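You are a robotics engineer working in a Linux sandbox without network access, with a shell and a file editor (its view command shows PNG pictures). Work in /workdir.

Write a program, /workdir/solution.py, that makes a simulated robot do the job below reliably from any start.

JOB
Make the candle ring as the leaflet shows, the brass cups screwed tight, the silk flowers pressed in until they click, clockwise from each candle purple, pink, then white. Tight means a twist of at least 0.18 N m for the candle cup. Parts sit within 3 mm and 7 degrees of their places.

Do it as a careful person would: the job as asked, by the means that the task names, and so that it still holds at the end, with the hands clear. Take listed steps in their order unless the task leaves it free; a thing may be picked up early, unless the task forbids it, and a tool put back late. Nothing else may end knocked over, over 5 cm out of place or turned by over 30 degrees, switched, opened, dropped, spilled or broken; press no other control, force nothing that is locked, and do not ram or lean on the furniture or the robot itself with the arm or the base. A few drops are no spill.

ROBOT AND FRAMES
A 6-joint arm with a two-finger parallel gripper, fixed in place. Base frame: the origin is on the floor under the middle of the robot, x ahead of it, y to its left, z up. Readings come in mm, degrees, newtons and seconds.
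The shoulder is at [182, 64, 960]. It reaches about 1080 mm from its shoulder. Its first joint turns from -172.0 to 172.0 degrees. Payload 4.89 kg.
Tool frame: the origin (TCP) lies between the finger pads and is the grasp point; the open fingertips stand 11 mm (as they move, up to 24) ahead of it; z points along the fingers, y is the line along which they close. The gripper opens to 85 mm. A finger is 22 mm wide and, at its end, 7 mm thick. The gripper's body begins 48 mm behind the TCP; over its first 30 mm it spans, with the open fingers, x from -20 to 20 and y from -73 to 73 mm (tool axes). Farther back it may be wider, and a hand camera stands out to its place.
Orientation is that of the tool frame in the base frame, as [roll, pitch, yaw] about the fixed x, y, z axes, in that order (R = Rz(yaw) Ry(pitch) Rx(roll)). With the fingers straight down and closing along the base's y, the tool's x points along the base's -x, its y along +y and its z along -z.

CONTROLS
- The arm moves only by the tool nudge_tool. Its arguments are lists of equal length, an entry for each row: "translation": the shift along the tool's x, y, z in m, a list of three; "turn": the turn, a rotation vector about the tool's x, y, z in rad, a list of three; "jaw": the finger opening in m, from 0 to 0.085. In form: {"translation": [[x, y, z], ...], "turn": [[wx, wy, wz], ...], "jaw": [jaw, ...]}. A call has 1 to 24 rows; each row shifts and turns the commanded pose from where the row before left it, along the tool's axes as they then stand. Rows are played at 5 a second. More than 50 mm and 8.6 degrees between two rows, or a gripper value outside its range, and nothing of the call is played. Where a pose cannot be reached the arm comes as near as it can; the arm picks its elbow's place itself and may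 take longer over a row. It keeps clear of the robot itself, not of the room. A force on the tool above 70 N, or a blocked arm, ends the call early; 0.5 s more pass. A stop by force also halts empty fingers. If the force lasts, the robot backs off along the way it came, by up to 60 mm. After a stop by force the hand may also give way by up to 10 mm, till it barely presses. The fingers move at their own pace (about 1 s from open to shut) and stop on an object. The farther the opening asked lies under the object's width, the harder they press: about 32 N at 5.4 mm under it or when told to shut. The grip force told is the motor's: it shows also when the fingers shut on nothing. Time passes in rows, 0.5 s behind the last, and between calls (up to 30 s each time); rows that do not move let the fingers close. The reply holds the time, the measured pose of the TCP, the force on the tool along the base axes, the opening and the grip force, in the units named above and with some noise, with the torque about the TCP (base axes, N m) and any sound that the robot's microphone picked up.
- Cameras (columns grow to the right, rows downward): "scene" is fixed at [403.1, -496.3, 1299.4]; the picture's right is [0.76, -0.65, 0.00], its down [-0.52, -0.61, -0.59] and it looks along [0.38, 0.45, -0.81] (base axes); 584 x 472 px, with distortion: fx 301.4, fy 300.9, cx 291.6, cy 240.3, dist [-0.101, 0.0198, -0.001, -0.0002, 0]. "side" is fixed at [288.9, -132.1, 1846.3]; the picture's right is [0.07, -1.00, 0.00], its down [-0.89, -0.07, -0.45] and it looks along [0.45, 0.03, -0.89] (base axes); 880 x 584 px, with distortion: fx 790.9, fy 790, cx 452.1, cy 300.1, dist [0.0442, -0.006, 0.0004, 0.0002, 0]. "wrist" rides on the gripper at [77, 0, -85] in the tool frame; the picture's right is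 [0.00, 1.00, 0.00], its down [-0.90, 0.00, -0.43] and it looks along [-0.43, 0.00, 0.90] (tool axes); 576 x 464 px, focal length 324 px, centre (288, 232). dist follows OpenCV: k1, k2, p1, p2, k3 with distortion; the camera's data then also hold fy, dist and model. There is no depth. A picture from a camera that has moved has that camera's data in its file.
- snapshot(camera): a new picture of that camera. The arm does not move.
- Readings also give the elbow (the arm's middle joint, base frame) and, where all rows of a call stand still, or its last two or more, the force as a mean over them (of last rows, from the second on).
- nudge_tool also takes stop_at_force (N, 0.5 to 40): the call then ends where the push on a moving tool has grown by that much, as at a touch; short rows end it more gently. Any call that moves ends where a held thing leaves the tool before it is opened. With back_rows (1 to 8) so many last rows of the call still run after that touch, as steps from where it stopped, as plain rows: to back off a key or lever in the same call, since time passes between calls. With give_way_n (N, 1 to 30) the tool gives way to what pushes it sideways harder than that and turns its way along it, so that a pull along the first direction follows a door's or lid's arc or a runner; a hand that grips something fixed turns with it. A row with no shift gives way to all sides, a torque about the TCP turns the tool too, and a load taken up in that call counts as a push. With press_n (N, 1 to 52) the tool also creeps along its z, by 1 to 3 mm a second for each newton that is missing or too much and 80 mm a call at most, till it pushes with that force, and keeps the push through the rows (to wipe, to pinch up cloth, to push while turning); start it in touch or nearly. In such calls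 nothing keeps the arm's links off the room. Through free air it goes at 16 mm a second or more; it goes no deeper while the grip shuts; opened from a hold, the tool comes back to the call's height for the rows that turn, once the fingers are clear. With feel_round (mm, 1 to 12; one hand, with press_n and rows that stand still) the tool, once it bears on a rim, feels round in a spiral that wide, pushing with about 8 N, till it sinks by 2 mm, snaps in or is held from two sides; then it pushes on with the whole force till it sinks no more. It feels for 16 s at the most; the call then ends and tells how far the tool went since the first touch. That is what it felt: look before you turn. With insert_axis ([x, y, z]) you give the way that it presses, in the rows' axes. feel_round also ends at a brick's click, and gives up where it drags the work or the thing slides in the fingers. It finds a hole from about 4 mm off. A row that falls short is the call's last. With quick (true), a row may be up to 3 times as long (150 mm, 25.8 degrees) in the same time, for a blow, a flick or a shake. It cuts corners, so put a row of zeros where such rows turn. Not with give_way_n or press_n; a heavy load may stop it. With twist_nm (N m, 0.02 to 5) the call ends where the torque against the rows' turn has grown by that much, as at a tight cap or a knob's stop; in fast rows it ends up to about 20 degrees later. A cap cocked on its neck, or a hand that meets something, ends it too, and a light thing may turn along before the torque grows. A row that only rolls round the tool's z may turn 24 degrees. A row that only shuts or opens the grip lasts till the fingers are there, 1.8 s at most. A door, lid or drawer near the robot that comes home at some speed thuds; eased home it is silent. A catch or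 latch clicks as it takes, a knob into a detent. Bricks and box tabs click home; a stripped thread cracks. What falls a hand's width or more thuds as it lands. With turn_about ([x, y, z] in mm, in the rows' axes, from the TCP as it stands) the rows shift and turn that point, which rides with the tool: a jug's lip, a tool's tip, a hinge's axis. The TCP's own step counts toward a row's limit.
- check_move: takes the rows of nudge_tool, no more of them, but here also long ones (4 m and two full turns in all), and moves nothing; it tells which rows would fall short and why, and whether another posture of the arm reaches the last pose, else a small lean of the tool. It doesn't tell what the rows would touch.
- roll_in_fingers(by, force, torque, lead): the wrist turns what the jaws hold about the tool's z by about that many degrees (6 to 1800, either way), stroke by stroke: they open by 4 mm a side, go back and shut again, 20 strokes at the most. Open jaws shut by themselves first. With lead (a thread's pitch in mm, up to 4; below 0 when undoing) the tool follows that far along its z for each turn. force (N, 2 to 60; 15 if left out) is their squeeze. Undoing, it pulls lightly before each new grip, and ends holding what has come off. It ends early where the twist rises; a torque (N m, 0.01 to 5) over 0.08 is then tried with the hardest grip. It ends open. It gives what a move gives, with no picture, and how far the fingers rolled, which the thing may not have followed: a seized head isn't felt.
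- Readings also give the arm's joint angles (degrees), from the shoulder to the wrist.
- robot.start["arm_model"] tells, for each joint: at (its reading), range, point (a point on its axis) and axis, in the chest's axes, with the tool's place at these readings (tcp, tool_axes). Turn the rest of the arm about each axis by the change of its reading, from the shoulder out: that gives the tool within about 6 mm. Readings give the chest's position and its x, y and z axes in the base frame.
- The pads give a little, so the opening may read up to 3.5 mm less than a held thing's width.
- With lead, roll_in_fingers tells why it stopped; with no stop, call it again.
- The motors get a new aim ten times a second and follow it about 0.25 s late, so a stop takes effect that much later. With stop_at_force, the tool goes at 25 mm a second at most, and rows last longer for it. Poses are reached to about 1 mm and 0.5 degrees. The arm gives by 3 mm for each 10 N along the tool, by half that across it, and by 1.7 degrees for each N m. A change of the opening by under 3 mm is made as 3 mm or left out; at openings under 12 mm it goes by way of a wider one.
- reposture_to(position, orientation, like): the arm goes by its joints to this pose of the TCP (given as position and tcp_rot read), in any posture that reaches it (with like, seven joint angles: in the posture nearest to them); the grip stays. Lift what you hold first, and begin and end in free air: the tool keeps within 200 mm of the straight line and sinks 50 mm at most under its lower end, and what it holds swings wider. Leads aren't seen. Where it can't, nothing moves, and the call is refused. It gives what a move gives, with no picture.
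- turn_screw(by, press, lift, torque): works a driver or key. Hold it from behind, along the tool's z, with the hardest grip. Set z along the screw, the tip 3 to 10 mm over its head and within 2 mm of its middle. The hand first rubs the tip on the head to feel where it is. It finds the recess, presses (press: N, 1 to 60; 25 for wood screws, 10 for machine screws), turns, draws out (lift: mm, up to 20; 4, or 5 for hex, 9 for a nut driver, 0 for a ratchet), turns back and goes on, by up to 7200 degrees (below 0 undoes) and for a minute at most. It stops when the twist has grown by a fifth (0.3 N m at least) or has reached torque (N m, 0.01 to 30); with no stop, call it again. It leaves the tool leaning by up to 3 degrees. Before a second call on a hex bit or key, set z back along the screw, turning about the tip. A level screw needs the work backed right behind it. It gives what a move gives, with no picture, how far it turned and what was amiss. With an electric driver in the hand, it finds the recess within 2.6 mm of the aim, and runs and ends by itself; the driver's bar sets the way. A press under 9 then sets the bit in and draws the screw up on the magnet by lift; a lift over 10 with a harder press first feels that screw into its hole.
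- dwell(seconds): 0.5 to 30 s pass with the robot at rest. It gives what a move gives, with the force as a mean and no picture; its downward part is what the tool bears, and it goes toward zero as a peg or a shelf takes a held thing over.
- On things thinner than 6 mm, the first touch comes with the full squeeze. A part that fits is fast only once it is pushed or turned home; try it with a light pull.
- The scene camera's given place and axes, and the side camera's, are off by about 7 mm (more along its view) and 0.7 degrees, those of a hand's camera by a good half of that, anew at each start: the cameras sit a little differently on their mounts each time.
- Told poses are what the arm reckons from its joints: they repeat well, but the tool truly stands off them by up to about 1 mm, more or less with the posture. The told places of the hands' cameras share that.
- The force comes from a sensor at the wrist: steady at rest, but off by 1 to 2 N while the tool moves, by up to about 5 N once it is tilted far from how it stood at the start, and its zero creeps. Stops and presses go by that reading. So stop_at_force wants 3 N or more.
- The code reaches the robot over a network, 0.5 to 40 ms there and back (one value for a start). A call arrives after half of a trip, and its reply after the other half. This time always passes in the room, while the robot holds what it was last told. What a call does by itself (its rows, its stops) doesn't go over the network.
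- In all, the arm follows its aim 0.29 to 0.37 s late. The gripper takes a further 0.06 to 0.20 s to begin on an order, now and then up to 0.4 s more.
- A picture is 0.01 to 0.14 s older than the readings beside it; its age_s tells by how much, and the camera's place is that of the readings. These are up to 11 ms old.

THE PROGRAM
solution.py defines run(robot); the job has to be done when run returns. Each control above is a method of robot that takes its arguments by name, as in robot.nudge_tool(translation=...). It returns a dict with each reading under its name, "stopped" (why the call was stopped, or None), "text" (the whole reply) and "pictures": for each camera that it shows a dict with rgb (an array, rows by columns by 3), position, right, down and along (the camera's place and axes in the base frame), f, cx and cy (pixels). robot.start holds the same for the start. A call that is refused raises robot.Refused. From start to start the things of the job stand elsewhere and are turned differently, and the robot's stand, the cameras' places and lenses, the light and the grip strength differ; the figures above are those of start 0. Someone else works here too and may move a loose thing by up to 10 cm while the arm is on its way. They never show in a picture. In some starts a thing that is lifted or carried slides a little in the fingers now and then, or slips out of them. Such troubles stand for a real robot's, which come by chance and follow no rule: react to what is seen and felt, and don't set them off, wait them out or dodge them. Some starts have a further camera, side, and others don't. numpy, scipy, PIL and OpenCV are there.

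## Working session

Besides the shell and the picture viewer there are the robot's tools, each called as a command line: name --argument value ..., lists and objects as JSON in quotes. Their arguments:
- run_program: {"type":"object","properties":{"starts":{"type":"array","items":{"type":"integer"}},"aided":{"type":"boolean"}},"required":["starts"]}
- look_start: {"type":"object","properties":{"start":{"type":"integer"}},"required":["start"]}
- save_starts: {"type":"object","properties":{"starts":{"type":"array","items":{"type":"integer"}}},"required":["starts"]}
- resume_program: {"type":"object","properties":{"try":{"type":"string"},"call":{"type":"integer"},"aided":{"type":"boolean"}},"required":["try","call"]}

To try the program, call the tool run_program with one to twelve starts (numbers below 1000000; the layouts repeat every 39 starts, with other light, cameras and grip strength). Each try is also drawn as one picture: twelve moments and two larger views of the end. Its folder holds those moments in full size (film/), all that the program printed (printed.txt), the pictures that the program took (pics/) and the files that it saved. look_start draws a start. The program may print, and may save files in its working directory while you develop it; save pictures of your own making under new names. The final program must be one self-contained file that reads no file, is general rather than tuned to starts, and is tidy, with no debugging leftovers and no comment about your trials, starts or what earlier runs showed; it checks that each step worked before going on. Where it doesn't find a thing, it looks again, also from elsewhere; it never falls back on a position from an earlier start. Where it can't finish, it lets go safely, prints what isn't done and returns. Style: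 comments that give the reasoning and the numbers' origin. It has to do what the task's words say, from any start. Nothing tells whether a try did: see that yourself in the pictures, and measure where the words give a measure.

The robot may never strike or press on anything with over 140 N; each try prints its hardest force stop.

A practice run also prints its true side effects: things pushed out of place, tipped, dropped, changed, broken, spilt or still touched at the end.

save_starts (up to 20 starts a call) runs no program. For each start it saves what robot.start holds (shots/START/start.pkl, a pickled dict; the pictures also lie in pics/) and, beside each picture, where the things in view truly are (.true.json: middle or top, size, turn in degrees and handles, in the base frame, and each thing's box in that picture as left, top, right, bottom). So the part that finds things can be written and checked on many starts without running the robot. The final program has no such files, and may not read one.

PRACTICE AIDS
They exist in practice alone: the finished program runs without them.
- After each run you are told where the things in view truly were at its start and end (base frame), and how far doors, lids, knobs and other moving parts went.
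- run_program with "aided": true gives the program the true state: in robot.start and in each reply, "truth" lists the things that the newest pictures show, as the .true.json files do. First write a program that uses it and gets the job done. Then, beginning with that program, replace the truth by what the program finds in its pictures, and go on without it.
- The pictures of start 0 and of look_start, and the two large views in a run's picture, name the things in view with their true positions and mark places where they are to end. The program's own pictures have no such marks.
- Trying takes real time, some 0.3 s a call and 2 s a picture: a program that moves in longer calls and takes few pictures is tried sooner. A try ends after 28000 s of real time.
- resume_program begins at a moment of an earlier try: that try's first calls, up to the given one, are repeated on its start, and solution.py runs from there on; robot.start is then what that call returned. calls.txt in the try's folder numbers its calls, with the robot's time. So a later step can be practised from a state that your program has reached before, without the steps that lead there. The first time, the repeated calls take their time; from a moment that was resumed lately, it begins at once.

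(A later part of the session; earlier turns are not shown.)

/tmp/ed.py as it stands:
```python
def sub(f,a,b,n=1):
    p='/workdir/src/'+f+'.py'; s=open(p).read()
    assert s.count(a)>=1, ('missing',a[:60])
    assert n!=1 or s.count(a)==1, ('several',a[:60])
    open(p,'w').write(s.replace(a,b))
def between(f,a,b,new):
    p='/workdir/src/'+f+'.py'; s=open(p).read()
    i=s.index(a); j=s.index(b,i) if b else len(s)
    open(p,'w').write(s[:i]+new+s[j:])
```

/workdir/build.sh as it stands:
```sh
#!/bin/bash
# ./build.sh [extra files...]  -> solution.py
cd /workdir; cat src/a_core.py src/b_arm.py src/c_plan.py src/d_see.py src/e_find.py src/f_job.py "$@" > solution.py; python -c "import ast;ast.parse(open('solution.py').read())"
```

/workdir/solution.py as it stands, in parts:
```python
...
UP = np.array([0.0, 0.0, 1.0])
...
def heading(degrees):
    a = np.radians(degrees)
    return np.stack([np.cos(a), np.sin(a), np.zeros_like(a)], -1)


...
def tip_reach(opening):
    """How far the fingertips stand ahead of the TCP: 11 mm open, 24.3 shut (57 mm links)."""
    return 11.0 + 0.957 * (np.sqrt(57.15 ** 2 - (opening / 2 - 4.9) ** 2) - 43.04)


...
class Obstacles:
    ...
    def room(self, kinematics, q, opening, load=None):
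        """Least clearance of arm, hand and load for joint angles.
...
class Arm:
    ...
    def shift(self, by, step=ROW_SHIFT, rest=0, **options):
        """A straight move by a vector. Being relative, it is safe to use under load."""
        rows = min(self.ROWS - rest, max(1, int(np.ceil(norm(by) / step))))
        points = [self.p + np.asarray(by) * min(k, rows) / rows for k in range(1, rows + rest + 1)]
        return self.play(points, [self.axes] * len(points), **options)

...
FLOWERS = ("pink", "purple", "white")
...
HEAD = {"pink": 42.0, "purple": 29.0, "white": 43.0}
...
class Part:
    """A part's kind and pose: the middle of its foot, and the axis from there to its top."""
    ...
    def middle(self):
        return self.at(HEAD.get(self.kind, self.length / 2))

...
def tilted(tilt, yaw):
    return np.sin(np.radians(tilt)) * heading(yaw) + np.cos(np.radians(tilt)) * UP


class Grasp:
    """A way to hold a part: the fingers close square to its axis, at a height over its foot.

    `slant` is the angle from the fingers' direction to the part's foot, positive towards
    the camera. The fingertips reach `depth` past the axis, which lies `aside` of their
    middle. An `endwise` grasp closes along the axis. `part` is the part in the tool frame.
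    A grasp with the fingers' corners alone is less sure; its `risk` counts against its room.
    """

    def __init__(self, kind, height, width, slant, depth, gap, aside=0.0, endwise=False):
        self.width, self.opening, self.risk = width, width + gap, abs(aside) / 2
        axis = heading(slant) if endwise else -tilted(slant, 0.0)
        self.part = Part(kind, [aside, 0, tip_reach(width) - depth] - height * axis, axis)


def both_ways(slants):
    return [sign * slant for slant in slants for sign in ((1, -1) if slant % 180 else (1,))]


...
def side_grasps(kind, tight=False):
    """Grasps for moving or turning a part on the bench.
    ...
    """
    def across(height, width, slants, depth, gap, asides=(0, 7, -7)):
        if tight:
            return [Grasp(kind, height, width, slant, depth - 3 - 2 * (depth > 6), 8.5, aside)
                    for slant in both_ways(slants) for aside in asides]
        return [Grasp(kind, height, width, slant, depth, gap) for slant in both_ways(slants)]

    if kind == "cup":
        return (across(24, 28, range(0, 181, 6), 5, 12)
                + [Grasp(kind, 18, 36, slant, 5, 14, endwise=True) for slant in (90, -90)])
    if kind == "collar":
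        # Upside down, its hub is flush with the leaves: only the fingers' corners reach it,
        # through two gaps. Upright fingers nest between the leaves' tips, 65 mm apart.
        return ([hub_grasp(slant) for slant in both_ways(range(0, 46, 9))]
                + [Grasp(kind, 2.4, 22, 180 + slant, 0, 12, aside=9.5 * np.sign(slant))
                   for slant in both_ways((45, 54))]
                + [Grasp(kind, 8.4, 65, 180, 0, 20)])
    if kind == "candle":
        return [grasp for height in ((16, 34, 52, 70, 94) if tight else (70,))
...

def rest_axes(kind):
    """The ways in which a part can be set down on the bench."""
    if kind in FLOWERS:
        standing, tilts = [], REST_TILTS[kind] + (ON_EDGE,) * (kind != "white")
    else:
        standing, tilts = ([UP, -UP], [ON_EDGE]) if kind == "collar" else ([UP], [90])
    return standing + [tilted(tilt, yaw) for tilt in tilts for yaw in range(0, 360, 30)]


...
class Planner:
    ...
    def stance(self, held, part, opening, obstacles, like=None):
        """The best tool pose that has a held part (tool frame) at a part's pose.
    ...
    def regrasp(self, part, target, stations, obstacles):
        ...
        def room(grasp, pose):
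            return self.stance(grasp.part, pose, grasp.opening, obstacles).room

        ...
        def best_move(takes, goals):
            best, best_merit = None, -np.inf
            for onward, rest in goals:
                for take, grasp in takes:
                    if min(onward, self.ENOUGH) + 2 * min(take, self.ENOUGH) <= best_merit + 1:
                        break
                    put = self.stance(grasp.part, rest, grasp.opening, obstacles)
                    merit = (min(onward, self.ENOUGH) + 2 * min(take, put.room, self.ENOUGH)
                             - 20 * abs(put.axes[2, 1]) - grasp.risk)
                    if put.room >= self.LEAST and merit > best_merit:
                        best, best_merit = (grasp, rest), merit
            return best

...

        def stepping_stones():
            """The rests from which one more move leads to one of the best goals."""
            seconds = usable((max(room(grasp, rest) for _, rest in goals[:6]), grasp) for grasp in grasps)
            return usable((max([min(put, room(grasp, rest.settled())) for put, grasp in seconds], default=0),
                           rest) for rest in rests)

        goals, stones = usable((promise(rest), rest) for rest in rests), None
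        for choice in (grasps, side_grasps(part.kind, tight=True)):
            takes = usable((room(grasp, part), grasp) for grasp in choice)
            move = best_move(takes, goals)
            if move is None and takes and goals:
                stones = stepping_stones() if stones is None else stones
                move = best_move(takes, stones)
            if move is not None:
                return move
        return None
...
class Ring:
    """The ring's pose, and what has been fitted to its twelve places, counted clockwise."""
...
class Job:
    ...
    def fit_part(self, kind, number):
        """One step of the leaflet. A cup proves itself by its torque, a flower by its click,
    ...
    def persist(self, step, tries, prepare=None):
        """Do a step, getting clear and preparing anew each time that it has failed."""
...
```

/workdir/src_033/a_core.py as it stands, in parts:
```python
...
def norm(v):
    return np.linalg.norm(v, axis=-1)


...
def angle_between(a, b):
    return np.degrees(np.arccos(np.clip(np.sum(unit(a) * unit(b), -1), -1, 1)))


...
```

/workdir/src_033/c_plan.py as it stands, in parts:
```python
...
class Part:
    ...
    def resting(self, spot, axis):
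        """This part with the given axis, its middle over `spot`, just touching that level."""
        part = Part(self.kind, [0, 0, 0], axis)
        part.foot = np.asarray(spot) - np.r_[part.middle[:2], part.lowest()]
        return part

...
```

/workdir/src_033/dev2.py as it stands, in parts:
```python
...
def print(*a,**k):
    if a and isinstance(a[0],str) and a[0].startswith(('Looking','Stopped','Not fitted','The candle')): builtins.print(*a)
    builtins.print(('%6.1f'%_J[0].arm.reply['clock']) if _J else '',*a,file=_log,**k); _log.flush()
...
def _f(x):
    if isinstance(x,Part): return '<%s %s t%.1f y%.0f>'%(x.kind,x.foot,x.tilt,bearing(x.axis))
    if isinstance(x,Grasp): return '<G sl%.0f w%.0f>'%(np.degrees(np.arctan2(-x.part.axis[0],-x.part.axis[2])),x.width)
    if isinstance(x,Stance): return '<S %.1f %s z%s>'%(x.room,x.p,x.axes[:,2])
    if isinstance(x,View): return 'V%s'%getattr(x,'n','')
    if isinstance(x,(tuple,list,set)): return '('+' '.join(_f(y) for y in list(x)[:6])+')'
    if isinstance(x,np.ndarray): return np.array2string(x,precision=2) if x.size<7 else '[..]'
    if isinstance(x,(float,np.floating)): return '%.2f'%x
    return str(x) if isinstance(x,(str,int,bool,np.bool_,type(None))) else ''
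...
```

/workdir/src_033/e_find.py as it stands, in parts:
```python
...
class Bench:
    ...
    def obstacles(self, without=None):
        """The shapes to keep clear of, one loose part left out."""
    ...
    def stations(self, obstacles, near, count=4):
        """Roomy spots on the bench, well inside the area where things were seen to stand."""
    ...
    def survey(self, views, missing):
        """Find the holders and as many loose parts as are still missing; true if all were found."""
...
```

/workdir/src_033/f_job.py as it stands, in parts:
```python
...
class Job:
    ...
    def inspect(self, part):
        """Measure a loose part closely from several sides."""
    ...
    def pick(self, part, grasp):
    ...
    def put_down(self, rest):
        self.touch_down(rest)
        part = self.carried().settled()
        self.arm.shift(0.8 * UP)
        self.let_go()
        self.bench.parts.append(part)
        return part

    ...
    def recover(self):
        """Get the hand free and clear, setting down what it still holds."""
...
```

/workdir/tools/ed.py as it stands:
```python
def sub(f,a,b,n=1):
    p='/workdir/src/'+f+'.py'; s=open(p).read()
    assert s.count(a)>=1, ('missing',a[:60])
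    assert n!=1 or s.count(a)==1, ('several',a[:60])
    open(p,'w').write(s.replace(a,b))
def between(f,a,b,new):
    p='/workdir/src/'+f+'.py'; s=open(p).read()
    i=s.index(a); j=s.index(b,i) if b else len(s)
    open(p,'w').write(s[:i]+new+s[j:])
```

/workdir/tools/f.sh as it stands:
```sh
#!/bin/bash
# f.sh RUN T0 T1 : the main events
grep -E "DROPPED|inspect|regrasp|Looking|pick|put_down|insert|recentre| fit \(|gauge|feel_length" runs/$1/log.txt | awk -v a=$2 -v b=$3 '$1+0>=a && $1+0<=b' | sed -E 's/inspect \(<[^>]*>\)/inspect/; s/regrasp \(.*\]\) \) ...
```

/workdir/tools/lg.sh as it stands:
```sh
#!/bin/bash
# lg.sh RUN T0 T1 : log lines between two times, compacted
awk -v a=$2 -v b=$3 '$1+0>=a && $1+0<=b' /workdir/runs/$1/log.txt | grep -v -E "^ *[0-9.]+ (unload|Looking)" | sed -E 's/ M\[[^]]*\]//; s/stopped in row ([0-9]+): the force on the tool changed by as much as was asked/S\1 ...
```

```bash
cd /workdir && cat > /tmp/e.py <<'E'
exec(open('/workdir/tools/ed.py').read())
between('c_plan','class Grasp:','def both_ways','''class Grasp:
    """A way to hold a part: the fingers close across its axis, at a height over its foot.

    `slant` is the angle from the fingers' direction to the part's foot, positive towards
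    the camera. The fingertips reach `depth` past the axis, which lies `aside` of their
    middle. `skew` turns the axis towards the closing line; at 90 the ends are held.
    `part` is the part in the tool frame. A grasp with the fingers' corners alone is less
    sure; its `risk` counts against its room.
    """

    def __init__(self, kind, height, width, slant, depth, gap, aside=0.0, skew=0.0):
        self.width, self.opening, self.skew, self.risk = width, width + gap, skew, abs(aside) / 2
        axis = np.sin(np.radians(skew)) * heading(90) - np.cos(np.radians(skew)) * tilted(slant, 0.0)
        self.part = Part(kind, [aside, 0, tip_reach(width) - depth] - height * axis, axis)


''')
sub('c_plan','''        return (across(24, 28, range(0, 181, 6), 5, 12)
                + [Grasp(kind, 18, 36, slant, 5, 14, endwise=True) for slant in (90, -90)])
''','''        endwise = [(3, 10, aside) for aside in (0, 7, -7)] if tight else [(5, 14, 0)]
        return (across(24, 28, range(0, 181, 6), 5, 12)
                + [Grasp(kind, 18, 36, 0, *fit, skew) for fit in endwise for skew in (90, -90)])
''')
sub('c_plan','''def rest_axes(kind):''','''def skewed_grasps(kind):
    """Grasps from rim to rim, the last resort for a part that lies at an angle against something."""
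    if kind == "cup":
        # It is 36 long, and its two rims' radii add up to 24.
        return [Grasp(kind, 18, [24, 36] @ heading(abs(skew))[:2], slant, 4, 12, skew=skew)
                for skew in both_ways((35, 55, 72)) for slant in both_ways(range(50, 131, 20))]
    return [Grasp(kind, HEAD[kind], 49, slant, 6, 13, skew=skew) for skew in (25, -25)
            for slant in both_ways(range(30, 151, 20)) if kind in FLOWERS]


def rest_axes(kind):''')
sub('c_plan','''                        break
                    put = self.stance(grasp.part, rest, grasp.opening, obstacles)
''','''                        break
                    if grasp.skew and rest.tilt < 45:    # too unsure a hold to stand a part up
                        continue
                    put = self.stance(grasp.part, rest, grasp.opening, obstacles)
''')
sub('c_plan','for choice in (grasps, side_grasps(part.kind, tight=True)):','for choice in (grasps, side_grasps(part.kind, tight=True), skewed_grasps(part.kind)):')
E
python /tmp/e.py && cat > /tmp/res.py <<'E'


_ri=Ring.__init__
def _ri2(self,c):
    _ri(self,c); self.fitted.update({0:['collar','cup'],4:['collar','cup'],8:['collar']})
Ring.__init__=_ri2
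def run(robot):
    job=Job(robot); job.todo=job.todo[5:]
    job.arm.shift(80*UP)
    job.persist(job.set_up,3)
    try: job.persist(lambda: job.fit_part(*job.todo[0]),4,job.survey); builtins.print('cup fitted')
    except Trouble as t: builtins.print('gave up',t)
E
sed -i "s/'<G sl%.0f w%.0f>'%(np.degrees(np.arctan2(-x.part.axis\[0\],-x.part.axis\[2\])),x.width)/'<G sl%.0f w%.0f sk%.0f r%.0f>'%(np.degrees(np.arctan2(-x.part.axis[0],-x.part.axis[2])),x.width,x.skew,x.risk)/" src/dev2.py; grep -c "sk%" src/dev2.py; ./build.sh src/dev2.py /tmp/res.py; python - <<'E'
exec(open('/workdir/tools/env.py').read())
for k in ('cup','pink','collar','candle'): print(k,len(side_grasps(k)),len(side_grasps(k,True)),len(skewed_grasps(k)),sorted({round(float(g.width),1) for g in skewed_grasps(k)}))
for g in side_grasps('cup',True)[-6:]+side_grasps('cup')[-2:]: print(g.part.foot,g.part.axis,g.opening)
E
```

```text
1
cup 62 186 60 [40.3, 41.7, 43.3]
pink 65 137 28 [49.0]
collar 16 16 0 []
candle 26 130 0 []
[ -0.   -18.    20.05] [ 0.  1. -0.] 46
[ 0.   18.   20.05] [-0. -1. -0.] 46
[  7.   -18.    20.05] [ 0.  1. -0.] 46
[ 7.   18.   20.05] [-0. -1. -0.] 46
[ -7.   -18.    20.05] [ 0.  1. -0.] 46
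[-7.   18.   20.05] [-0. -1. -0.] 46
[ -0.   -18.    18.05] [ 0.  1. -0.] 50
[ 0.   18.   18.05] [-0. -1. -0.] 50
```

resume_program --try "033_start96" --call 585

```text
start 96: the program ran to its end; ended at 1846 s after 175 calls; force stops 0; side effects: none; picture: runs/034_start96/film.png
truly, at the start (base frame, mm): moss ring middle [700.0, -5.0, 761.0], turned -88.0 degrees; leaf collar middle [605.0, 268.0, 746.0], turned -61.0 degrees; dinner candle middle [751.0, 379.0, 811.0], turned -89.0 degrees; leaf collar middle [864.0, 464.0, 746.0], turned 177.0 degrees; dinner candle middle [752.0, 299.0, 811.0], turned -89.0 degrees; leaf collar middle [625.0, 382.0, 746.0], turned 3.0 degrees; dinner candle middle [753.0, 219.0, 811.0], turned -89.0 degrees; candle cup middle [633.0, 493.0, 754.0], turned -75.0 degrees; candle cup middle [510.0, 349.0, 754.0], turned 161.0 degrees; candle cup middle [857.0, 313.0, 754.0], turned 40.0 degrees; silk chrysanthemum middle [567.0, -217.0, 767.0], turned -90.0 degrees; silk chrysanthemum middle [649.0, -299.0, 767.0], turned -90.0 degrees; silk chrysanthemum middle [768.0, -397.0, 761.0], turned 143.0 degrees; silk rose middle [567.0, -300.0, 777.0], turned -90.0 degrees; silk rose middle [649.0, -382.0, 777.0], turned -90.0 degrees; silk rose middle [869.0, -324.0, 771.0], turned 31.0 degrees
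truly, at the end (base frame, mm): moss ring middle [699.0, -4.0, 761.0], turned -88.0 degrees; leaf collar middle [812.0, -1.0, 768.0], turned -74.0 degrees; dinner candle middle [750.0, 379.0, 811.0], turned -89.0 degrees; leaf collar middle [637.0, 93.0, 768.0], turned 153.0 degrees; dinner candle middle [752.0, 299.0, 811.0], turned -89.0 degrees; leaf collar middle [644.0, -106.0, 768.0], turned -42.0 degrees; dinner candle middle [753.0, 219.0, 811.0], turned -89.0 degrees; candle cup middle [643.0, -106.0, 792.0], turned -10.0 degrees; candle cup middle [812.0, -1.0, 792.0], turned 108.0 degrees; candle cup middle [637.0, 93.0, 792.0], turned 105.0 degrees; silk chrysanthemum middle [567.0, -217.0, 767.0], turned -90.0 degrees; silk chrysanthemum middle [649.0, -299.0, 767.0], turned -90.0 degrees; silk chrysanthemum middle [768.0, -397.0, 761.0], turned 143.0 degrees; silk rose middle [567.0, -300.0, 777.0], turned -90.0 degrees; silk rose middle [649.0, -382.0, 777.0], turned -90.0 degrees; silk rose middle [869.0, -324.0, 771.0], turned 31.0 degrees
Looking again: the fingers did not close on the cup.
cup fitted
```

```bash
cd /workdir && tools/f.sh 034_start96 0 9999 170 | head -40; grep -E "touch|pick" runs/034_start96/log.txt | head -8 | cut -c1-250
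```

```text
1489.7 fit (V20 V21)) -> ([0.87 0.87] <cup [813.8 380.7 753.6] t90.0 y-140>) 
1489.7 regrasp -> (<G sl-90 w40 sk-35 r0> <cup [685.5 214.6 753.6] t90.0 y180>) [6.8s]
1502.3 rec (V22)) -> ([0.85] <cup [814.8 381.2 753.6] t90.0 y-140>) 
1514.4 Looking again: the fingers did not close on the cup.
1586.6 fit (V37 V38)) -> ([0.93 0.81] <cup [815.9 369.9 753.6] t90.0 y-177>) 
1586.6 regrasp -> (<G sl-96 w28 sk0 r4> <cup [697.6 280.5 753.6] t90.0 y150>) [7.2s]
1601.2 rec (V39)) -> ([0.79] <cup [817.9 370.2 753.6] t90.0 y-177>) 
1614.6 pick <G sl-96 w28 sk0 r4>) w27.6
1630.3 put -> <cup [698.5 281.9 753.9] t89.9 y150> 
1641.2 fit (V40 V41)) -> ([0.85 0.84] <cup [698.6 279.7 753.6] t90.0 y151>) 
1641.2 regrasp -> (<G sl48 w28 sk0 r0> <cup [667. 214.5 739.6] t0.0 y0>) 
1654.3 rec (V42)) -> ([0.92] <cup [699.1 279.4 753.6] t90.0 y151>) 
1665.9 pick <G sl48 w28 sk0 r0>) w27.3
1683.5 put -> <cup [667.5 214.1 739.9] t0.2 y177> 
1692.1 fit (V43 V44)) -> ([0.84 0.86] <cup [667.4 214.1 739.6] t0.0 y0>) 
1697.7 rec (V45)) -> ([0.84] <cup [668.2 213.9 739.6] t0.0 y0>) 
1709.0 pick <G sl-0 w28 sk0 r0>) w27.9
1713.3 gauge () -> 0.47 V46
1725.4 insert (8 0) -> True 
1412.4 touch ([ -0.  -0. -90.] 4 4.00) -> True [699.8 -17.7 764. ] F[-0.6, -0.4, -0.4] M[0.02, -0.14, 0.04] w0.0 ['stopped in row 12: the force on the tool changed by as much as was asked'] 
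1415.3 touch ([ -0.  -0. -10.] 4 1.00) -> True [700.  -17.4 763.9] F[-0.5, -0.2, 0.0] M[0.0, -0.08, 0.04] w0.0 ['stopped in row 7: the force on the tool changed by as much as was asked'] 
1514.4  ! pick (<cup [813.8 380.7 753.6] t90.0 y-140> <G sl-90 w40 sk-35 r0>) the fingers did not close on the cup
1614.6 pick (<cup [815.9 369.9 753.6] t90.0 y-177> <G sl-96 w28 sk0 r4>) -> None w27.6 held <cup [-16.2  -0.1  19.5] t84.2 y0> 
1626.7 touch ([ -0.  -0. -48.] 3 2.00) -> True [686.2 288.9 774.9] F[-0.7, -0.3, -0.9] M[0.03, -0.11, 0.03] w27.6 ['stopped in row 17: the force on the tool changed by as much as was asked'] 
1665.9 pick (<cup [698.6 279.7 753.6] t90.0 y151> <G sl48 w28 sk0 r0>) -> None w27.3 held <cup [17.8 -0.1 35.5] t132.3 y179> 
1679.9 touch ([ -0.  -0. -48.] 3 2.00) -> True [655.  206.9 776.9] F[-0.4, 0.9, -2.5] M[0.0, -0.33, -0.12] w27.3 ['stopped in row 17: the force on the tool changed by as much as was asked'] 
1709.0 pick (<cup [667.4 214.1 739.6] t0.0 y0> <G sl-0 w28 sk0 r0>) -> None w27.9 held <cup [-0.4 -0.1 40.5] t179.8 y90> 
```

```bash
cd /workdir && cat > /tmp/sk.py <<'E'


def run(robot):
    job=Job(robot); job.persist(job.set_up,3); rng=np.random.default_rng(int(job.ring.centre[0])); pl=job.planner; res=[]
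    def trial(kind,pool,tag):
        bench=job.bench
        cands=[p for p in bench.parts if p.kind==kind and p.tilt>40]
        if not cands: return
        part=job.inspect(cands[rng.integers(len(cands))]); others=bench.obstacles(without=part)
        L=[(pl.stance(g.part,part,g.opening,others),g) for g in pool]
        L=[g for s,g in L if s.room>=3 and abs(s.axes[2,1])<0.5]
        if not L: return
        g=L[rng.integers(len(L))]
        rests=[part.resting(s,a) for s in bench.stations(others,part.middle) for a in rest_axes(kind) if 45<angle_between(a,UP)<100]
        def merit(r):
            s=pl.stance(g.part,r,g.opening,others); return min(s.room,14)-20*abs(s.axes[2,1])
        rest=max(rests,key=merit)
        try:
            job.pick(part,g); w=job.arm.width; p=job.put_down(rest); f=job.inspect(p)
            res.append('%s %s ok w%.0f off%.0f'%(tag,_f(g),w,norm(f.middle-p.middle)))
        except Trouble as t:
            res.append('%s %s %s'%(tag,_f(g),t)); raise
    plan=[('cup',[g for g in skewed_grasps('cup') if abs(g.skew)==s],'cup') for s in (55,72,55,72,35)]
    plan+=[('cup',[g for g in side_grasps('cup',True) if g.skew and g.risk],'end')]*2
    plan+=[(k,skewed_grasps(k),k) for k in ('pink','purple','white','purple')]
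    for a in plan:
        try: trial(*a)
        except Trouble: job.recover(); job.survey()
    builtins.print('\n'.join(res))
E
./build.sh src/dev2.py /tmp/sk.py
```

```text
(no output)
```

run_program --starts '[1049,1050]' --aided true

```text
start 1049: the program ran to its end; ended at 501 s after 263 calls; force stops 0; side effects: none; picture: runs/035_start1049/film.png
truly, at the start (base frame, mm): moss ring middle [700.0, -61.0, 761.0], turned -92.0 degrees; leaf collar middle [604.0, 153.0, 746.0], turned -89.0 degrees; dinner candle middle [684.0, 346.0, 811.0], turned -89.0 degrees; leaf collar middle [590.0, 275.0, 746.0], turned -69.0 degrees; dinner candle middle [685.0, 266.0, 811.0], turned -89.0 degrees; leaf collar middle [576.0, 414.0, 746.0], turned 52.0 degrees; dinner candle middle [687.0, 186.0, 811.0], turned -89.0 degrees; candle cup middle [872.0, 168.0, 754.0], turned -84.0 degrees; candle cup middle [775.0, 465.0, 754.0], turned -83.0 degrees; candle cup middle [714.0, 421.0, 754.0], turned -3.0 degrees; silk chrysanthemum middle [572.0, -272.0, 767.0], turned -90.0 degrees; silk chrysanthemum middle [834.0, -304.0, 761.0], turned 45.0 degrees; silk chrysanthemum middle [736.0, -436.0, 767.0], turned -90.0 degrees; silk rose middle [838.0, -393.0, 771.0], turned -7.0 degrees; silk rose middle [576.0, -523.0, 771.0], turned -78.0 degrees; silk rose middle [736.0, -274.0, 777.0], turned -90.0 degrees
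truly, at the end (base frame, mm): moss ring middle [700.0, -61.0, 761.0], turned -92.0 degrees; leaf collar middle [604.0, 153.0, 746.0], turned -89.0 degrees; dinner candle middle [684.0, 346.0, 811.0], turned -89.0 degrees; leaf collar middle [590.0, 275.0, 746.0], turned -69.0 degrees; dinner candle middle [685.0, 266.0, 811.0], turned -89.0 degrees; leaf collar middle [576.0, 414.0, 746.0], turned 52.0 degrees; dinner candle middle [687.0, 186.0, 811.0], turned -89.0 degrees; candle cup middle [788.0, 265.0, 754.0], turned 90.0 degrees; candle cup middle [788.0, 159.0, 754.0], turned 30.0 degrees; candle cup middle [772.0, 325.0, 754.0], turned -91.0 degrees; silk chrysanthemum middle [572.0, -272.0, 767.0], turned -90.0 degrees; silk chrysanthemum middle [834.0, -304.0, 761.0], turned 45.0 degrees; silk chrysanthemum middle [736.0, -436.0, 767.0], turned -90.0 degrees; silk rose middle [838.0, -393.0, 771.0], turned -7.0 degrees; silk rose middle [576.0, -523.0, 771.0], turned -78.0 degrees; silk rose middle [736.0, -274.0, 777.0], turned -90.0 degrees
cup <G sl-70 w43 sk55 r0> ok w44 off10
cup <G sl-110 w42 sk72 r0> ok w36 off1
cup <G sl110 w43 sk-55 r0> ok w43 off2
cup <G sl90 w42 sk-72 r0> ok w42 off1
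cup <G sl-90 w40 sk35 r0> the fingers did not close on the cup
end <G sl-45 w36 sk90 r4> ok w36 off1
end <G sl45 w36 sk-90 r4> ok w36 off13
white <G sl130 w49 sk-25 r0> no room to set the white down

start 1050: the program ran to its end; ended at 547 s after 287 calls; force stops 0; side effects: none; picture: runs/035_start1050/film.png
truly, at the start (base frame, mm): moss ring middle [586.0, -56.0, 761.0], turned -90.0 degrees; leaf collar middle [535.0, 165.0, 746.0], turned -3.0 degrees; dinner candle middle [645.0, 321.0, 811.0], turned -88.0 degrees; leaf collar middle [468.0, 266.0, 746.0], turned -90.0 degrees; dinner candle middle [647.0, 241.0, 811.0], turned -88.0 degrees; leaf collar middle [508.0, 425.0, 746.0], turned 9.0 degrees; dinner candle middle [649.0, 161.0, 811.0], turned -88.0 degrees; candle cup middle [654.0, 432.0, 754.0], turned -57.0 degrees; candle cup middle [556.0, 330.0, 754.0], turned 169.0 degrees; candle cup middle [736.0, 148.0, 754.0], turned 1.0 degrees; silk chrysanthemum middle [478.0, -262.0, 767.0], turned -93.0 degrees; silk chrysanthemum middle [556.0, -348.0, 767.0], turned -93.0 degrees; silk chrysanthemum middle [754.0, -456.0, 761.0], turned 144.0 degrees; silk rose middle [641.0, -527.0, 771.0], turned 24.0 degrees; silk rose middle [449.0, -508.0, 771.0], turned -18.0 degrees; silk rose middle [642.0, -273.0, 777.0], turned -93.0 degrees
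truly, at the end (base frame, mm): moss ring middle [586.0, -56.0, 761.0], turned -90.0 degrees; leaf collar middle [535.0, 165.0, 746.0], turned -3.0 degrees; dinner candle middle [645.0, 321.0, 811.0], turned -88.0 degrees; leaf collar middle [468.0, 266.0, 746.0], turned -90.0 degrees; dinner candle middle [647.0, 241.0, 811.0], turned -88.0 degrees; leaf collar middle [508.0, 425.0, 746.0], turned 9.0 degrees; dinner candle middle [649.0, 161.0, 811.0], turned -88.0 degrees; candle cup middle [751.0, 158.0, 754.0], turned 121.0 degrees; candle cup middle [556.0, 330.0, 754.0], turned 169.0 degrees; candle cup middle [735.0, -224.0, 754.0], turned -89.0 degrees; silk chrysanthemum middle [478.0, -262.0, 767.0], turned -93.0 degrees; silk chrysanthemum middle [556.0, -348.0, 767.0], turned -93.0 degrees; silk chrysanthemum middle [754.0, -456.0, 761.0], turned 144.0 degrees; silk rose middle [641.0, -527.0, 771.0], turned 24.0 degrees; silk rose middle [642.0, -273.0, 777.0], turned -93.0 degrees; silk carnation middle [468.0, -426.0, 781.0], turned -93.0 degrees
cup <G sl-110 w43 sk-55 r0> the cup is not where it was
cup <G sl-50 w42 sk-72 r0> ok w37 off2
cup <G sl-70 w43 sk-55 r0> ok w43 off9
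cup <G sl-110 w42 sk72 r0> ok w41 off4
cup <G sl70 w40 sk-35 r0> the fingers did not close on the cup
end <G sl-45 w36 sk90 r4> ok w36 off4
end <G sl-45 w36 sk90 r4> ok w36 off2
white <G sl-110 w49 sk-25 r0> ok w47 off3
```

```bash
cd /workdir && tools/f.sh 035_start1050 0 175 150 | head -12; grep -E " ! " runs/035_start1050/log.txt | head -3 | cut -c1-200; echo; tools/f.sh 035_start1049 420 999 150 | head; grep -E "recover|touch" runs/035_start1049/log.txt | tail -3 | cut -c1-200
```

```text
 78.9 fit (V13 V14)) -> ([0.88 0.9 ] <cup [754. 147.9 753.8] t90.0 y180>) 
 83.5 rec (V15)) -> ([-1.] <cup [757.2 140.9 753.8] t90.0 y180>) 
 150.2 fit (V30 V31)) -> ([0.88 0.81] <cup [807.9 165.6 753.8] t90.0 y-168>) 
 160.0 rec (V32)) -> ([0.92] <cup [808.2 165.6 753.8] t90.0 y-168>) 
 173.5 pick <G sl-50 w42 sk-72 r0>) w36.8
  83.5  ! pick (<cup [754.  147.9 753.8] t90.0 y180> <G sl-110 w43 sk-55 r0>) the cup is not where it was
 348.7  ! pick (<cup [732.2 158.3 753.8] t90.0 y-4> <G sl70 w40 sk-35 r0>) the fingers did not close on the cup

 423.8 put -> <cup [754.7 338. 753.7] t90.3 y-0> 
 431.9 fit (V51 V52)) -> ([0.9 0.91] <cup [755.2 325.8 753.7] t90.0 y-1>) 
 443.6 fit (V53 V54)) -> ([0.8 0.78] <white [ 849.6 -536. 797.3] t142.0 y94>) 
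 450.1 rec (V55)) -> ([0.67] <white [ 850.1 -535. 797.3] t142.0 y94>) 
 460.9 pick <G sl130 w49 sk-25 r0>) w50.4
 419.9 touch ([ -0.  -0. -48.] 3 2.00) -> True [772.7 326.4 771.1] F[-0.4, 0.0, 0.8] M[0.01, -0.07, -0.01] w36.0 ['stopped in row 18: the force on the tool changed by as much as was asked'] 
 477.9 touch ([ -0.  -0. -48.] 3 2.00) -> True [826.7  94.5 781.1] F[0.2, -1.2, 1.1] M[0.16, 0.02, 0.09] w50.4 ['stopped in row 16: the force on the tool changed by as much as was asked'] 
 480.9 recover () -> None  
```

```bash
cd /workdir && ./build.sh src/dev2.py
```

```text
(no output)
```

run_program --starts '[99,101]' --aided true

```text
start 99: the program ran to its end; ended at 1909 s after 859 calls; force stops 0; side effects: none; picture: runs/036_start99/film.png
truly, at the start (base frame, mm): moss ring middle [754.0, 0.0, 761.0], turned -90.0 degrees; leaf collar middle [626.0, 232.0, 746.0], turned -88.0 degrees; dinner candle middle [868.0, 375.0, 811.0], turned -76.0 degrees; leaf collar middle [603.0, 354.0, 746.0], turned 26.0 degrees; dinner candle middle [887.0, 298.0, 811.0], turned -76.0 degrees; leaf collar middle [667.0, 506.0, 746.0], turned 87.0 degrees; dinner candle middle [906.0, 220.0, 811.0], turned -76.0 degrees; candle cup middle [693.0, 339.0, 754.0], turned -139.0 degrees; candle cup middle [765.0, 513.0, 754.0], turned -116.0 degrees; candle cup middle [756.0, 300.0, 754.0], turned 44.0 degrees; silk chrysanthemum middle [611.0, -220.0, 767.0], turned -90.0 degrees; silk chrysanthemum middle [692.0, -302.0, 767.0], turned -90.0 degrees; silk chrysanthemum middle [774.0, -385.0, 767.0], turned -90.0 degrees; silk rose middle [568.0, -318.0, 771.0], turned -142.0 degrees; silk rose middle [872.0, -411.0, 771.0], turned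 19.0 degrees; silk rose middle [775.0, -222.0, 777.0], turned -90.0 degrees
truly, at the end (base frame, mm): moss ring middle [739.0, 36.0, 761.0], turned -152.0 degrees; leaf collar middle [791.0, -64.0, 768.0], turned -165.0 degrees; dinner candle middle [623.0, 42.0, 851.0], turned -144.0 degrees; leaf collar middle [624.0, 42.0, 768.0], turned -79.0 degrees; dinner candle middle [792.0, -65.0, 851.0], turned -133.0 degrees; leaf collar middle [799.0, 135.0, 768.0], turned -4.0 degrees; dinner candle middle [799.0, 135.0, 851.0], turned -114.0 degrees; candle cup middle [791.0, -64.0, 792.0], turned -153.0 degrees; candle cup middle [799.0, 135.0, 792.0], turned 38.0 degrees; candle cup middle [623.0, 42.0, 792.0], turned -15.0 degrees; silk chrysanthemum middle [839.0, 90.0, 785.0], turned 115.0 degrees; silk chrysanthemum middle [734.0, -78.0, 785.0], turned 168.0 degrees; silk chrysanthemum middle [640.0, 98.0, 785.0], turned 101.0 degrees; silk rose middle [678.0, -61.0, 795.0], turned -81.0 degrees; silk rose middle [854.0, 33.0, 795.0], turned -27.0 degrees; silk rose middle [683.0, 138.0, 795.0], turned 177.0 degrees
Looking again: the cup is not in the fingers as meant.
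Looking again: the ring's places are not in sight.
The candle ring is complete.

start 101: the program ran to its end; ended at 1938 s after 860 calls; force stops 0; side effects: none; picture: runs/036_start101/film.png
truly, at the start (base frame, mm): moss ring middle [792.0, -91.0, 761.0], turned 0.0 degrees; leaf collar middle [663.0, 296.0, 746.0], turned 175.0 degrees; dinner candle middle [846.0, 313.0, 811.0], turned -90.0 degrees; leaf collar middle [645.0, 161.0, 746.0], turned 62.0 degrees; dinner candle middle [846.0, 233.0, 811.0], turned -90.0 degrees; leaf collar middle [1016.0, 161.0, 746.0], turned 29.0 degrees; dinner candle middle [845.0, 153.0, 811.0], turned -90.0 degrees; candle cup middle [805.0, 429.0, 754.0], turned 167.0 degrees; candle cup middle [736.0, 258.0, 754.0], turned -82.0 degrees; candle cup middle [725.0, 380.0, 754.0], turned 14.0 degrees; silk chrysanthemum middle [664.0, -338.0, 767.0], turned -88.0 degrees; silk chrysanthemum middle [623.0, -539.0, 761.0], turned 164.0 degrees; silk chrysanthemum middle [956.0, -438.0, 761.0], turned -25.0 degrees; silk rose middle [668.0, -421.0, 777.0], turned -88.0 degrees; silk rose middle [883.0, -590.0, 771.0], turned 2.0 degrees; silk rose middle [829.0, -333.0, 777.0], turned -88.0 degrees
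truly, at the end (base frame, mm): moss ring middle [756.0, -129.0, 761.0], turned -2.0 degrees; leaf collar middle [655.0, -184.0, 768.0], turned 134.0 degrees; dinner candle middle [761.0, -15.0, 851.0], turned -150.0 degrees; leaf collar middle [854.0, -192.0, 768.0], turned 39.0 degrees; dinner candle middle [654.0, -184.0, 851.0], turned -142.0 degrees; leaf collar middle [760.0, -16.0, 768.0], turned 20.0 degrees; dinner candle middle [854.0, -191.0, 851.0], turned -120.0 degrees; candle cup middle [761.0, -16.0, 792.0], turned -70.0 degrees; candle cup middle [854.0, -192.0, 792.0], turned 107.0 degrees; candle cup middle [654.0, -184.0, 792.0], turned -169.0 degrees; silk chrysanthemum middle [818.0, -32.0, 785.0], turned -60.0 degrees; silk chrysanthemum middle [810.0, -233.0, 785.0], turned -176.0 degrees; silk chrysanthemum middle [641.0, -127.0, 785.0], turned 121.0 degrees; silk rose middle [752.0, -247.0, 795.0], turned -131.0 degrees; silk rose middle [859.0, -77.0, 795.0], turned -46.0 degrees; silk rose middle [660.0, -69.0, 795.0], turned -40.0 degrees
Looking again: the collar is not where it was.
Looking again: the cup is not in the fingers as meant.
The candle ring is complete.
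```

```bash
cd /workdir; for r in 99 101; do echo == $r; t=$(grep "Looking again: the cup is not in the fingers" runs/036_start$r/log.txt | awk '{print int($1)}' | head -1); tools/lg.sh 036_start$r $((t-125)) $((t+25)) 215 | grep -v -E "survey|hover" | tail -24; done
```

```text
== 99
 580.7 reply [693.6 -99. 816. ] F[0.2, 0.4, -1.4] w41.6 ['fingers rolled: 900.0', 'strokes: 7']
 631.8 reply [693.4 -98.8 815.8] F[0.6, 0.2, -1.2] w41.6 ['fingers rolled: 523.0', 'strokes: 6', 'stopped: the twist at the wrist rose to the torque asked for']
 631.8 screw_tight () -> True 
 634.3 fit_part (cup 4) [2.6s]
 644.1 fit (cup [762.81 511.4 753.4 ] (V44 V45)) -> ([0.87 0.89] <cup [756.1 496.9 753.4] t90.0 y63>) 
 644.1 inspect (<cup [755.5 495. 753.4] t90.0 y66>) -> <cup [756.1 496.9 753.4] t90.0 y63> V45 
 644.1 regrasp (<cup [756.1 496.9 753.4] t90.0 y63> <cup [695. 99.7 773.4] t0.0 y0> ([692.16 399.89 739.4 ] [722.16 324.89 739.4 ] [662.16 279.89 739.4 ] [752.16 249.89 739.4 ]) ) -> (<G sl102 w28 sk0 r0> <cup [671.
 654.1 recentre (<cup [756.1 496.9 753.4] t90.0 y63> (V46)) -> ([0.92] <cup [756.1 497.4 753.4] t90.0 y63>) 
 668.2 reply [765.4 515.6 807.3] F[-0.4, 0.3, -2.2] w0.0 ['stopped in row 4: the held thing left the tool']
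 668.2 ! pick (<cup [756.1 496.9 753.4] t90.0 y63> <G sl102 w28 sk0 r0>) the cup is not in the fingers as meant
 668.2 ! fit_part (cup 8) the cup is not in the fingers as meant
 671.0 recover () 
 691.7 track (V49) -> True [750.9 0.1] -0.43 
 691.7 follow (V49) 
== 101
 200.7 insert (4 0) -> True 
 202.3 touch ([-0. -0. -6.] 8 1.00) -> True [ 694.2 -149.3 794.2] F[-0.1, 0.1, 0.8] w21.3 ['S5'] 
 205.2 fit_part (collar 4) [1.6s]
 219.1 rise (<collar [1015.8 160.6 740.1] t0.0 y0>) -> 1.75 
 219.1 fit (collar [1016.54 161.32 746.1 ] (V33 V34 V35)) -> ([0.77 0.75 0.72] <collar [1015.8 160.6 740.1] t0.0 y0>) 
 219.1 inspect (<collar [1016.5 161.3 740.1] t0.0 y0>) -> <collar [1015.8 160.6 740.1] t0.0 y0> V35 
 226.5 recentre (<collar [1015.8 160.6 740.1] t0.0 y0> (V36)) -> ([0.83] <collar [1016. 160.6 740.1] t0.0 y0>) 
 239.9 pick (<collar [1015.8 160.6 740.1] t0.0 y0> <G sl14 w22 sk0 r4>) w21.6 held <collar [ 9.4 -0. 31.5] t166.2 y178> 
 244.4 gauge_collar (V37) V37 held [ 9. 0.4 31.6] 
 244.4 track (V37 <collar [791.8 23.1 814.4] t0.1 y-22>) -> True [790.9 -91.7] -30.12 
 252.1 touch ([ -0. -0. -33.] 3.50 1.50) -> True [792.2 22.3 794.4] F[-0.7, -0.4, 0.6] w21.6 ['S22'] 
 252.1 insert (8 0) -> True 
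 253.8 touch ([-0. -0. -6.] 8 1.00) -> True [792.1 22.3 794.4] F[-1.0, -0.1, 0.9] w21.6 ['S6'] 
 256.5 fit_part (collar 8) 
 266.6 fit (cup [736.04 258.82 754.1 ] (V38 V39)) -> ([0.88 0.91] <cup [738.2 240. 754.1] t90.0 y97>) 
 266.6 inspect (<cup [739.2 241.1 754.1] t90.0 y100>) -> <cup [738.2 240. 754.1] t90.0 y97> V39 
 266.6 regrasp (<cup [738.2 240. 754.1] t90.0 y97> <cup [ 890.4 -149.4 774.1] t0.0 y0> ([730.9 263.34 740.1 ] [730.9 188.34 740.1 ] [685.9 128.34 740.1 ] [760.9 113.34 740.1 ]) ) -> (<G sl-60 w28 sk0 r0> <cup [730.9
 272.4 recentre (<cup [738.2 240. 754.1] t90.0 y97> (V40)) -> ([0.92] <cup [738.2 239. 754.1] t90.0 y97>) 
 280.6 reply [734. 273.2 805.1] F[-0.1, -1.3, 0.0] w0.0 ['stopped in row 4: the held thing left the tool']
 280.6 ! pick (<cup [738.2 240. 754.1] t90.0 y97> <G sl-60 w28 sk0 r0>) the cup is not in the fingers as meant
 280.6 ! fit_part (cup 0) the cup is not in the fingers as meant
 283.4 recover () 
 303.8 track (V43) -> True [791.1 -91.1] -29.97 
 303.8 follow (V43) 
```

```bash
cd /workdir && for r in 99 101; do echo == $r; grep -E " track " runs/036_start$r/log.txt | sed -E 's/\(V([0-9]+).*-> /V\1 /' | tr -s ' ' | awk '{printf "%s|", $0} END{print ""}' | sed 's/track //g; s/True //g' | cut -c1-1700; done
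```

```text
== 99
 104.0 V17 [752. 0.5] 0.09 | 152.7 V22 [752.7 0.3] 0.06 | 199.7 V27 [752.1 0.3] -0.08 | 298.8 V34 [752.2 0.1] 0.03 | 301.8 V35 [752. 0.6] 0.02 | 502.0 V42 [751.8 0.2] -0.10 | 505.0 V43 [752.2 -0.1] -0.20 | 691.7 V49 [750.9 0.1] -0.43 | 808.9 V63 [751.4 0.5] -0.48 | 812.1 V64 [751.4 0.6] -0.72 | 980.4 V68 [750.4 0.9] -0.29 | 984.6 V69 [750.5 0.6] -0.28 |1023.0 V73 [750.6 0.5] -0.34 |1027.2 V74 [750.6 0.8] -0.32 |1075.6 V78 [750.5 0.4] -0.32 |1079.6 V79 [751. 0.9] -0.07 |1136.9 V83 [750.3 2.2] 0.23 |1141.2 V84 [750.4 1.4] 0.32 |1170.0 V85 False [750.4 1.4] 0.32 |1170.0 V85 False [735.4 53.4] 53.32 |1209.9 V88 [737.7 37.8] 57.60 |1243.7 V96 [738.2 37.7] 57.61 |1257.2 V97 [738.2 38.1] 57.29 |1305.9 V101 [738.4 37.8] 57.57 |1312.5 V102 [738.6 37.6] 57.37 |1360.3 V106 [738.4 37.6] 57.69 |1374.9 V107 [738. 37.6] 57.46 |1422.9 V111 [737.6 37.3] 57.80 |1427.6 V112 [737.4 37.4] 57.79 |1622.5 V125 [737.6 36.9] 57.70 |1631.1 V126 [737.4 37.2] 57.52 |1729.6 V133 [737.7 37.5] 57.77 |1734.3 V134 [736.8 37.2] 57.98 |1776.4 V138 [737.5 36.8] 58.08 |1778.9 V139 [738.6 37.3] 58.24 |1822.0 V144 [737.7 37. ] 57.94 |1825.1 V145 [737.5 37.4] 57.84 |1884.8 V150 [737.4 37.4] 58.00 |1887.5 V151 [738.4 37.7] 57.48 |
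== 101
 98.7 V17 [792.1 -91.1] -30.10 | 148.6 V23 [791. -91.2] -29.94 | 189.8 V32 [792. -91.7] -29.97 | 244.4 V37 [790.9 -91.7] -30.12 | 303.8 V43 [791.1 -91.1] -29.97 | 382.6 V54 [791.2 -91.4] -30.04 | 385.6 V55 [792. -91.] -29.91 | 596.0 V62 [791.3 -91.5] -29.86 | 599.0 V63 [792.3 -91.8] -30.02 | 862.4 V73 [791.1 -90.8] -30.22 | 865.4 V74 [790.6 -91.3] -30.33 |1010.7 V78 [790.9 -91.5] -30.05 |1014.7 V79 [791.7 -90.8] -30.11 |1064.6 V83 [790.3 -91. ] -30.26 |1068.7 V84 [790.1 -90.9] -30.19 |1121.0 V88 [790.5 -90.6] -30.36 |1125.4 V89 [790.4 -90.3] -30.59 |1176.1 V93 [790.7 -90.2] -30.45 |1181.0 V94 [791.1 -90.4] -30.54 |1226.4 V98 [790.2 -90.3] -30.30 |1239.4 V99 [790.9 -90.8] -30.32 |1286.8 V103 [790.3 -90.6] -30.32 |1294.1 V104 [790.4 -90.5] -30.24 |1325.4 V105 False [790.4 -90.5] -30.24 |1325.4 V105 [ 756. -130.9] -32.35 |1342.7 V106 [ 756. -130.8] -32.38 |1351.7 V107 [ 756.6 -130.9] -32.09 |1395.5 V111 [ 756.2 -131.1] -32.26 |1403.8 V112 [ 756.5 -130.8] -32.16 |1447.5 V116 [ 755.9 -130.9] -32.36 |1454.0 V117 [ 755.8 -131. ] -32.39 |1656.2 V130 [ 756.5 -131.2] -32.47 |1663.2 V131 [ 755.6 -130.3] -32.05 |1694.7 V132 [ 756.2 -130.8] -32.33 |1713.7 V133 [ 756.1 -130.9] -32.29 |1718.4 V134 [ 756.1 -130.2] -32.50 |1744.3 V135 [ 756. -130.2] -32.31 |1760.3 V136 [ 755.8 -130.9] -32.32 |1764.4 V137 [ 756.2 -129.6] -32.55 |1810.1 V141 [ 756.4 -131. ] -32.55 |1813.0 V142 [ 755.5 -129.4] -31.92 |1861.5 V147 [ 755.5 -130.5] -32.34 |1864.4 V148 [ 756.2 -130.6] -32.73 |1914.1 V153 [ 756.2 -130.8] -32.45 |1916.6 V154 [ 755.8 -129.4] -32.27 |
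```

```bash
cd /workdir && tools/lg.sh 036_start99 1136 1171 220 | grep -v survey; echo; tools/lg.sh 036_start101 1286 1326 220 | grep -v survey; sed -n '/ 11[3-7][0-9]\.[0-9] s/p' runs/036_start99/calls.txt | awk '{printf "%s:%s:%s ",$1,$2,substr($4,1,4)}'
```

```text
1136.9 track (V83 <purple [760. 4.4 929.9] t55.7 y-105>) -> True [750.3 2.2] 0.23 
1136.9 gauge () -> 1.97 V83 held [12.5 -0.3 35.8] ax [-27.8 0.1 -50.1] 
1141.2 hover (<purple [850.1 -54.9 763.4] t0.0 y0> 46.00 ) -> <S 29.9 [852. -48.7 800.7] z[-0.1 -0.5 -0.9]> 
1141.2 track (V84 <purple [850. -55.3 810. ] t0.2 y97>) -> True [750.4 1.4] 0.32 
1149.7 touch ([ -0. -0. -27.] 3.50 1.50) -> True [851.7 -51.6 813.3] F[0.9, 2.0, 0.5] w54.4 ['S11'] 
1156.5 reply [854.9 -50.8 802. ] F[-0.7, 1.1, -1.0] w54.0 ['went: [3.1, 0.8, -11.4]', 'stopped in row 2: it sank and bears again, or is held from two sides']
1156.5 feel_for_hole (3 18) [854.9 -50.8 802. ] F[-0.7, 1.1, -1.0] w54.0 ['went: [3.1, 0.8, -11.4]', 'stopped in row 2: it sank and bears again, or is held from two sides'] 
1159.5 touch ([ -0. -0. -11.8] 26 1.00) -> False [854.6 -50.8 800.1] F[-11.8, 0.5, 20.2] w54.0 [] 
1163.4 touch ([ -0. -0. -15.4] 38 1.00) -> False [854.6 -50. 795.5] F[-20.0, 0.4, 40.9] w54.0 [] 
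1165.1 SHORT from q [ -4.7 58.2 57.9 111.8 119.4 102.3] to q [ -4.8 55.9 58.7 111.9 118.9 101.9] wanted (array([ -4.7, 54.9, 56.9, 107.6, 119.3, 102.3]), np.True_) [854.6 -50. 841.5] rows 5 [857. -50.5 818.3] F[0.3, 3.2,
1165.1 insert (1 0) -> False 
1170.0 track (V85 <purple [762.8 -1.3 934.9] t52.2 y-148>) -> False [750.4 1.4] 0.32 
1170.0 track (V85 <purple [762.8 -1.3 934.9] t52.2 y-148>) -> False [735.4 53.4] 53.32 
1170.0 ! follow (V85 <purple [762.8 -1.3 934.9] t52.2 y-148>) the ring's places are not in sight
1170.0 ! gauge () the ring's places are not in sight
1170.0 ! fit_part (purple 1) the ring's places are not in sight

1286.8 track (V103 <purple [789.7 -86.5 931. ] t55.1 y-105>) -> True [790.3 -90.6] -30.32 
1286.8 gauge () -> 1.85 V103 held [13.4 -1.4 35.3] ax [-28.6 1.5 -49.6] 
1294.1 hover (<purple [848.3 8.7 764.1] t0.0 y0> 46.00 ) -> <S 28.6 [842.7 11. 801.4] z[ 0.5 -0.1 -0.9]> 
1294.1 track (V104 <purple [847. 8.2 809.8] t0.0 y94>) -> True [790.4 -90.5] -30.24 
1302.5 touch ([ -0. -0. -27.] 3.50 1.50) -> True [844.5 11.3 814.6] F[-0.9, 0.3, 1.6] w53.5 ['S11'] 
1308.9 reply [844.7 13.2 801.2] F[-1.2, 0.3, 2.4] w53.5 ['went: [0.2, 1.8, -13.2]', 'stopped in row 2: it sank and bears again, or is held from two sides']
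1308.9 feel_for_hole (3 18) [844.7 13.2 801.2] F[-1.2, 0.3, 2.4] w53.5 ['went: [0.2, 1.8, -13.2]', 'stopped in row 2: it sank and bears again, or is held from two sides'] 
1312.0 touch ([ -0. -0. -11.8] 26 1.00) -> False [844.8 13.2 801. ] F[-3.3, 2.4, 23.2] w53.5 [] 
1316.5 touch ([ -0. -0. -15.4] 38 1.00) -> False [844.9 15.1 791. ] F[-3.5, 7.1, 31.5] w51.5 [] 
1318.2 SHORT from q [ -8.2 47.7 92.8 172.2 91.6 10.3] to q [ -8.8 44.4 92.4 167.2 90.5 10.2] wanted (array([ -8.2, 42.9, 92.9, 167.5, 91.6, 10.3]), np.True_) [844.9 15.1 837. ] rows 5 [846. 12.3 819.8] F[-1.9, -0.3, -9.1
1318.2 insert (9 0) -> False 
1325.4 track (V105 <purple [790.5 -86.1 927.9] t54.6 y-102>) -> False [790.4 -90.5] -30.24 
1325.4 track (V105 <purple [790.5 -86.1 927.9] t54.6 y-102>) -> True [ 756. -130.9] -32.35 
1325.4 follow (V105 <purple [790.5 -86.1 927.9] t54.6 y-102>) 
1325.4 gauge () -> 28.68 V105 held [-12.8 -7. 45.5] ax [-17.9 5.3 -54.2] 
450:1130.4:nudg 451:1133.8:nudg 452:1136.9:nudg 453:1136.9:snap 454:1141.2:nudg 455:1141.2:snap 456:1142.7:nudg 457:1143.8:nudg 458:1144.9:nudg 459:1145.9:nudg 460:1147.0:nudg 461:1149.7:nudg 462:1156.5:nudg 463:1159.5:nudg 464:1163.4:nudg 465:1165.1:nudg 466:1170.0:nudg 467:1170.0:snap 468:1171.5:nudg 469:1173.2:nudg 470:1179.5:nudg 
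```

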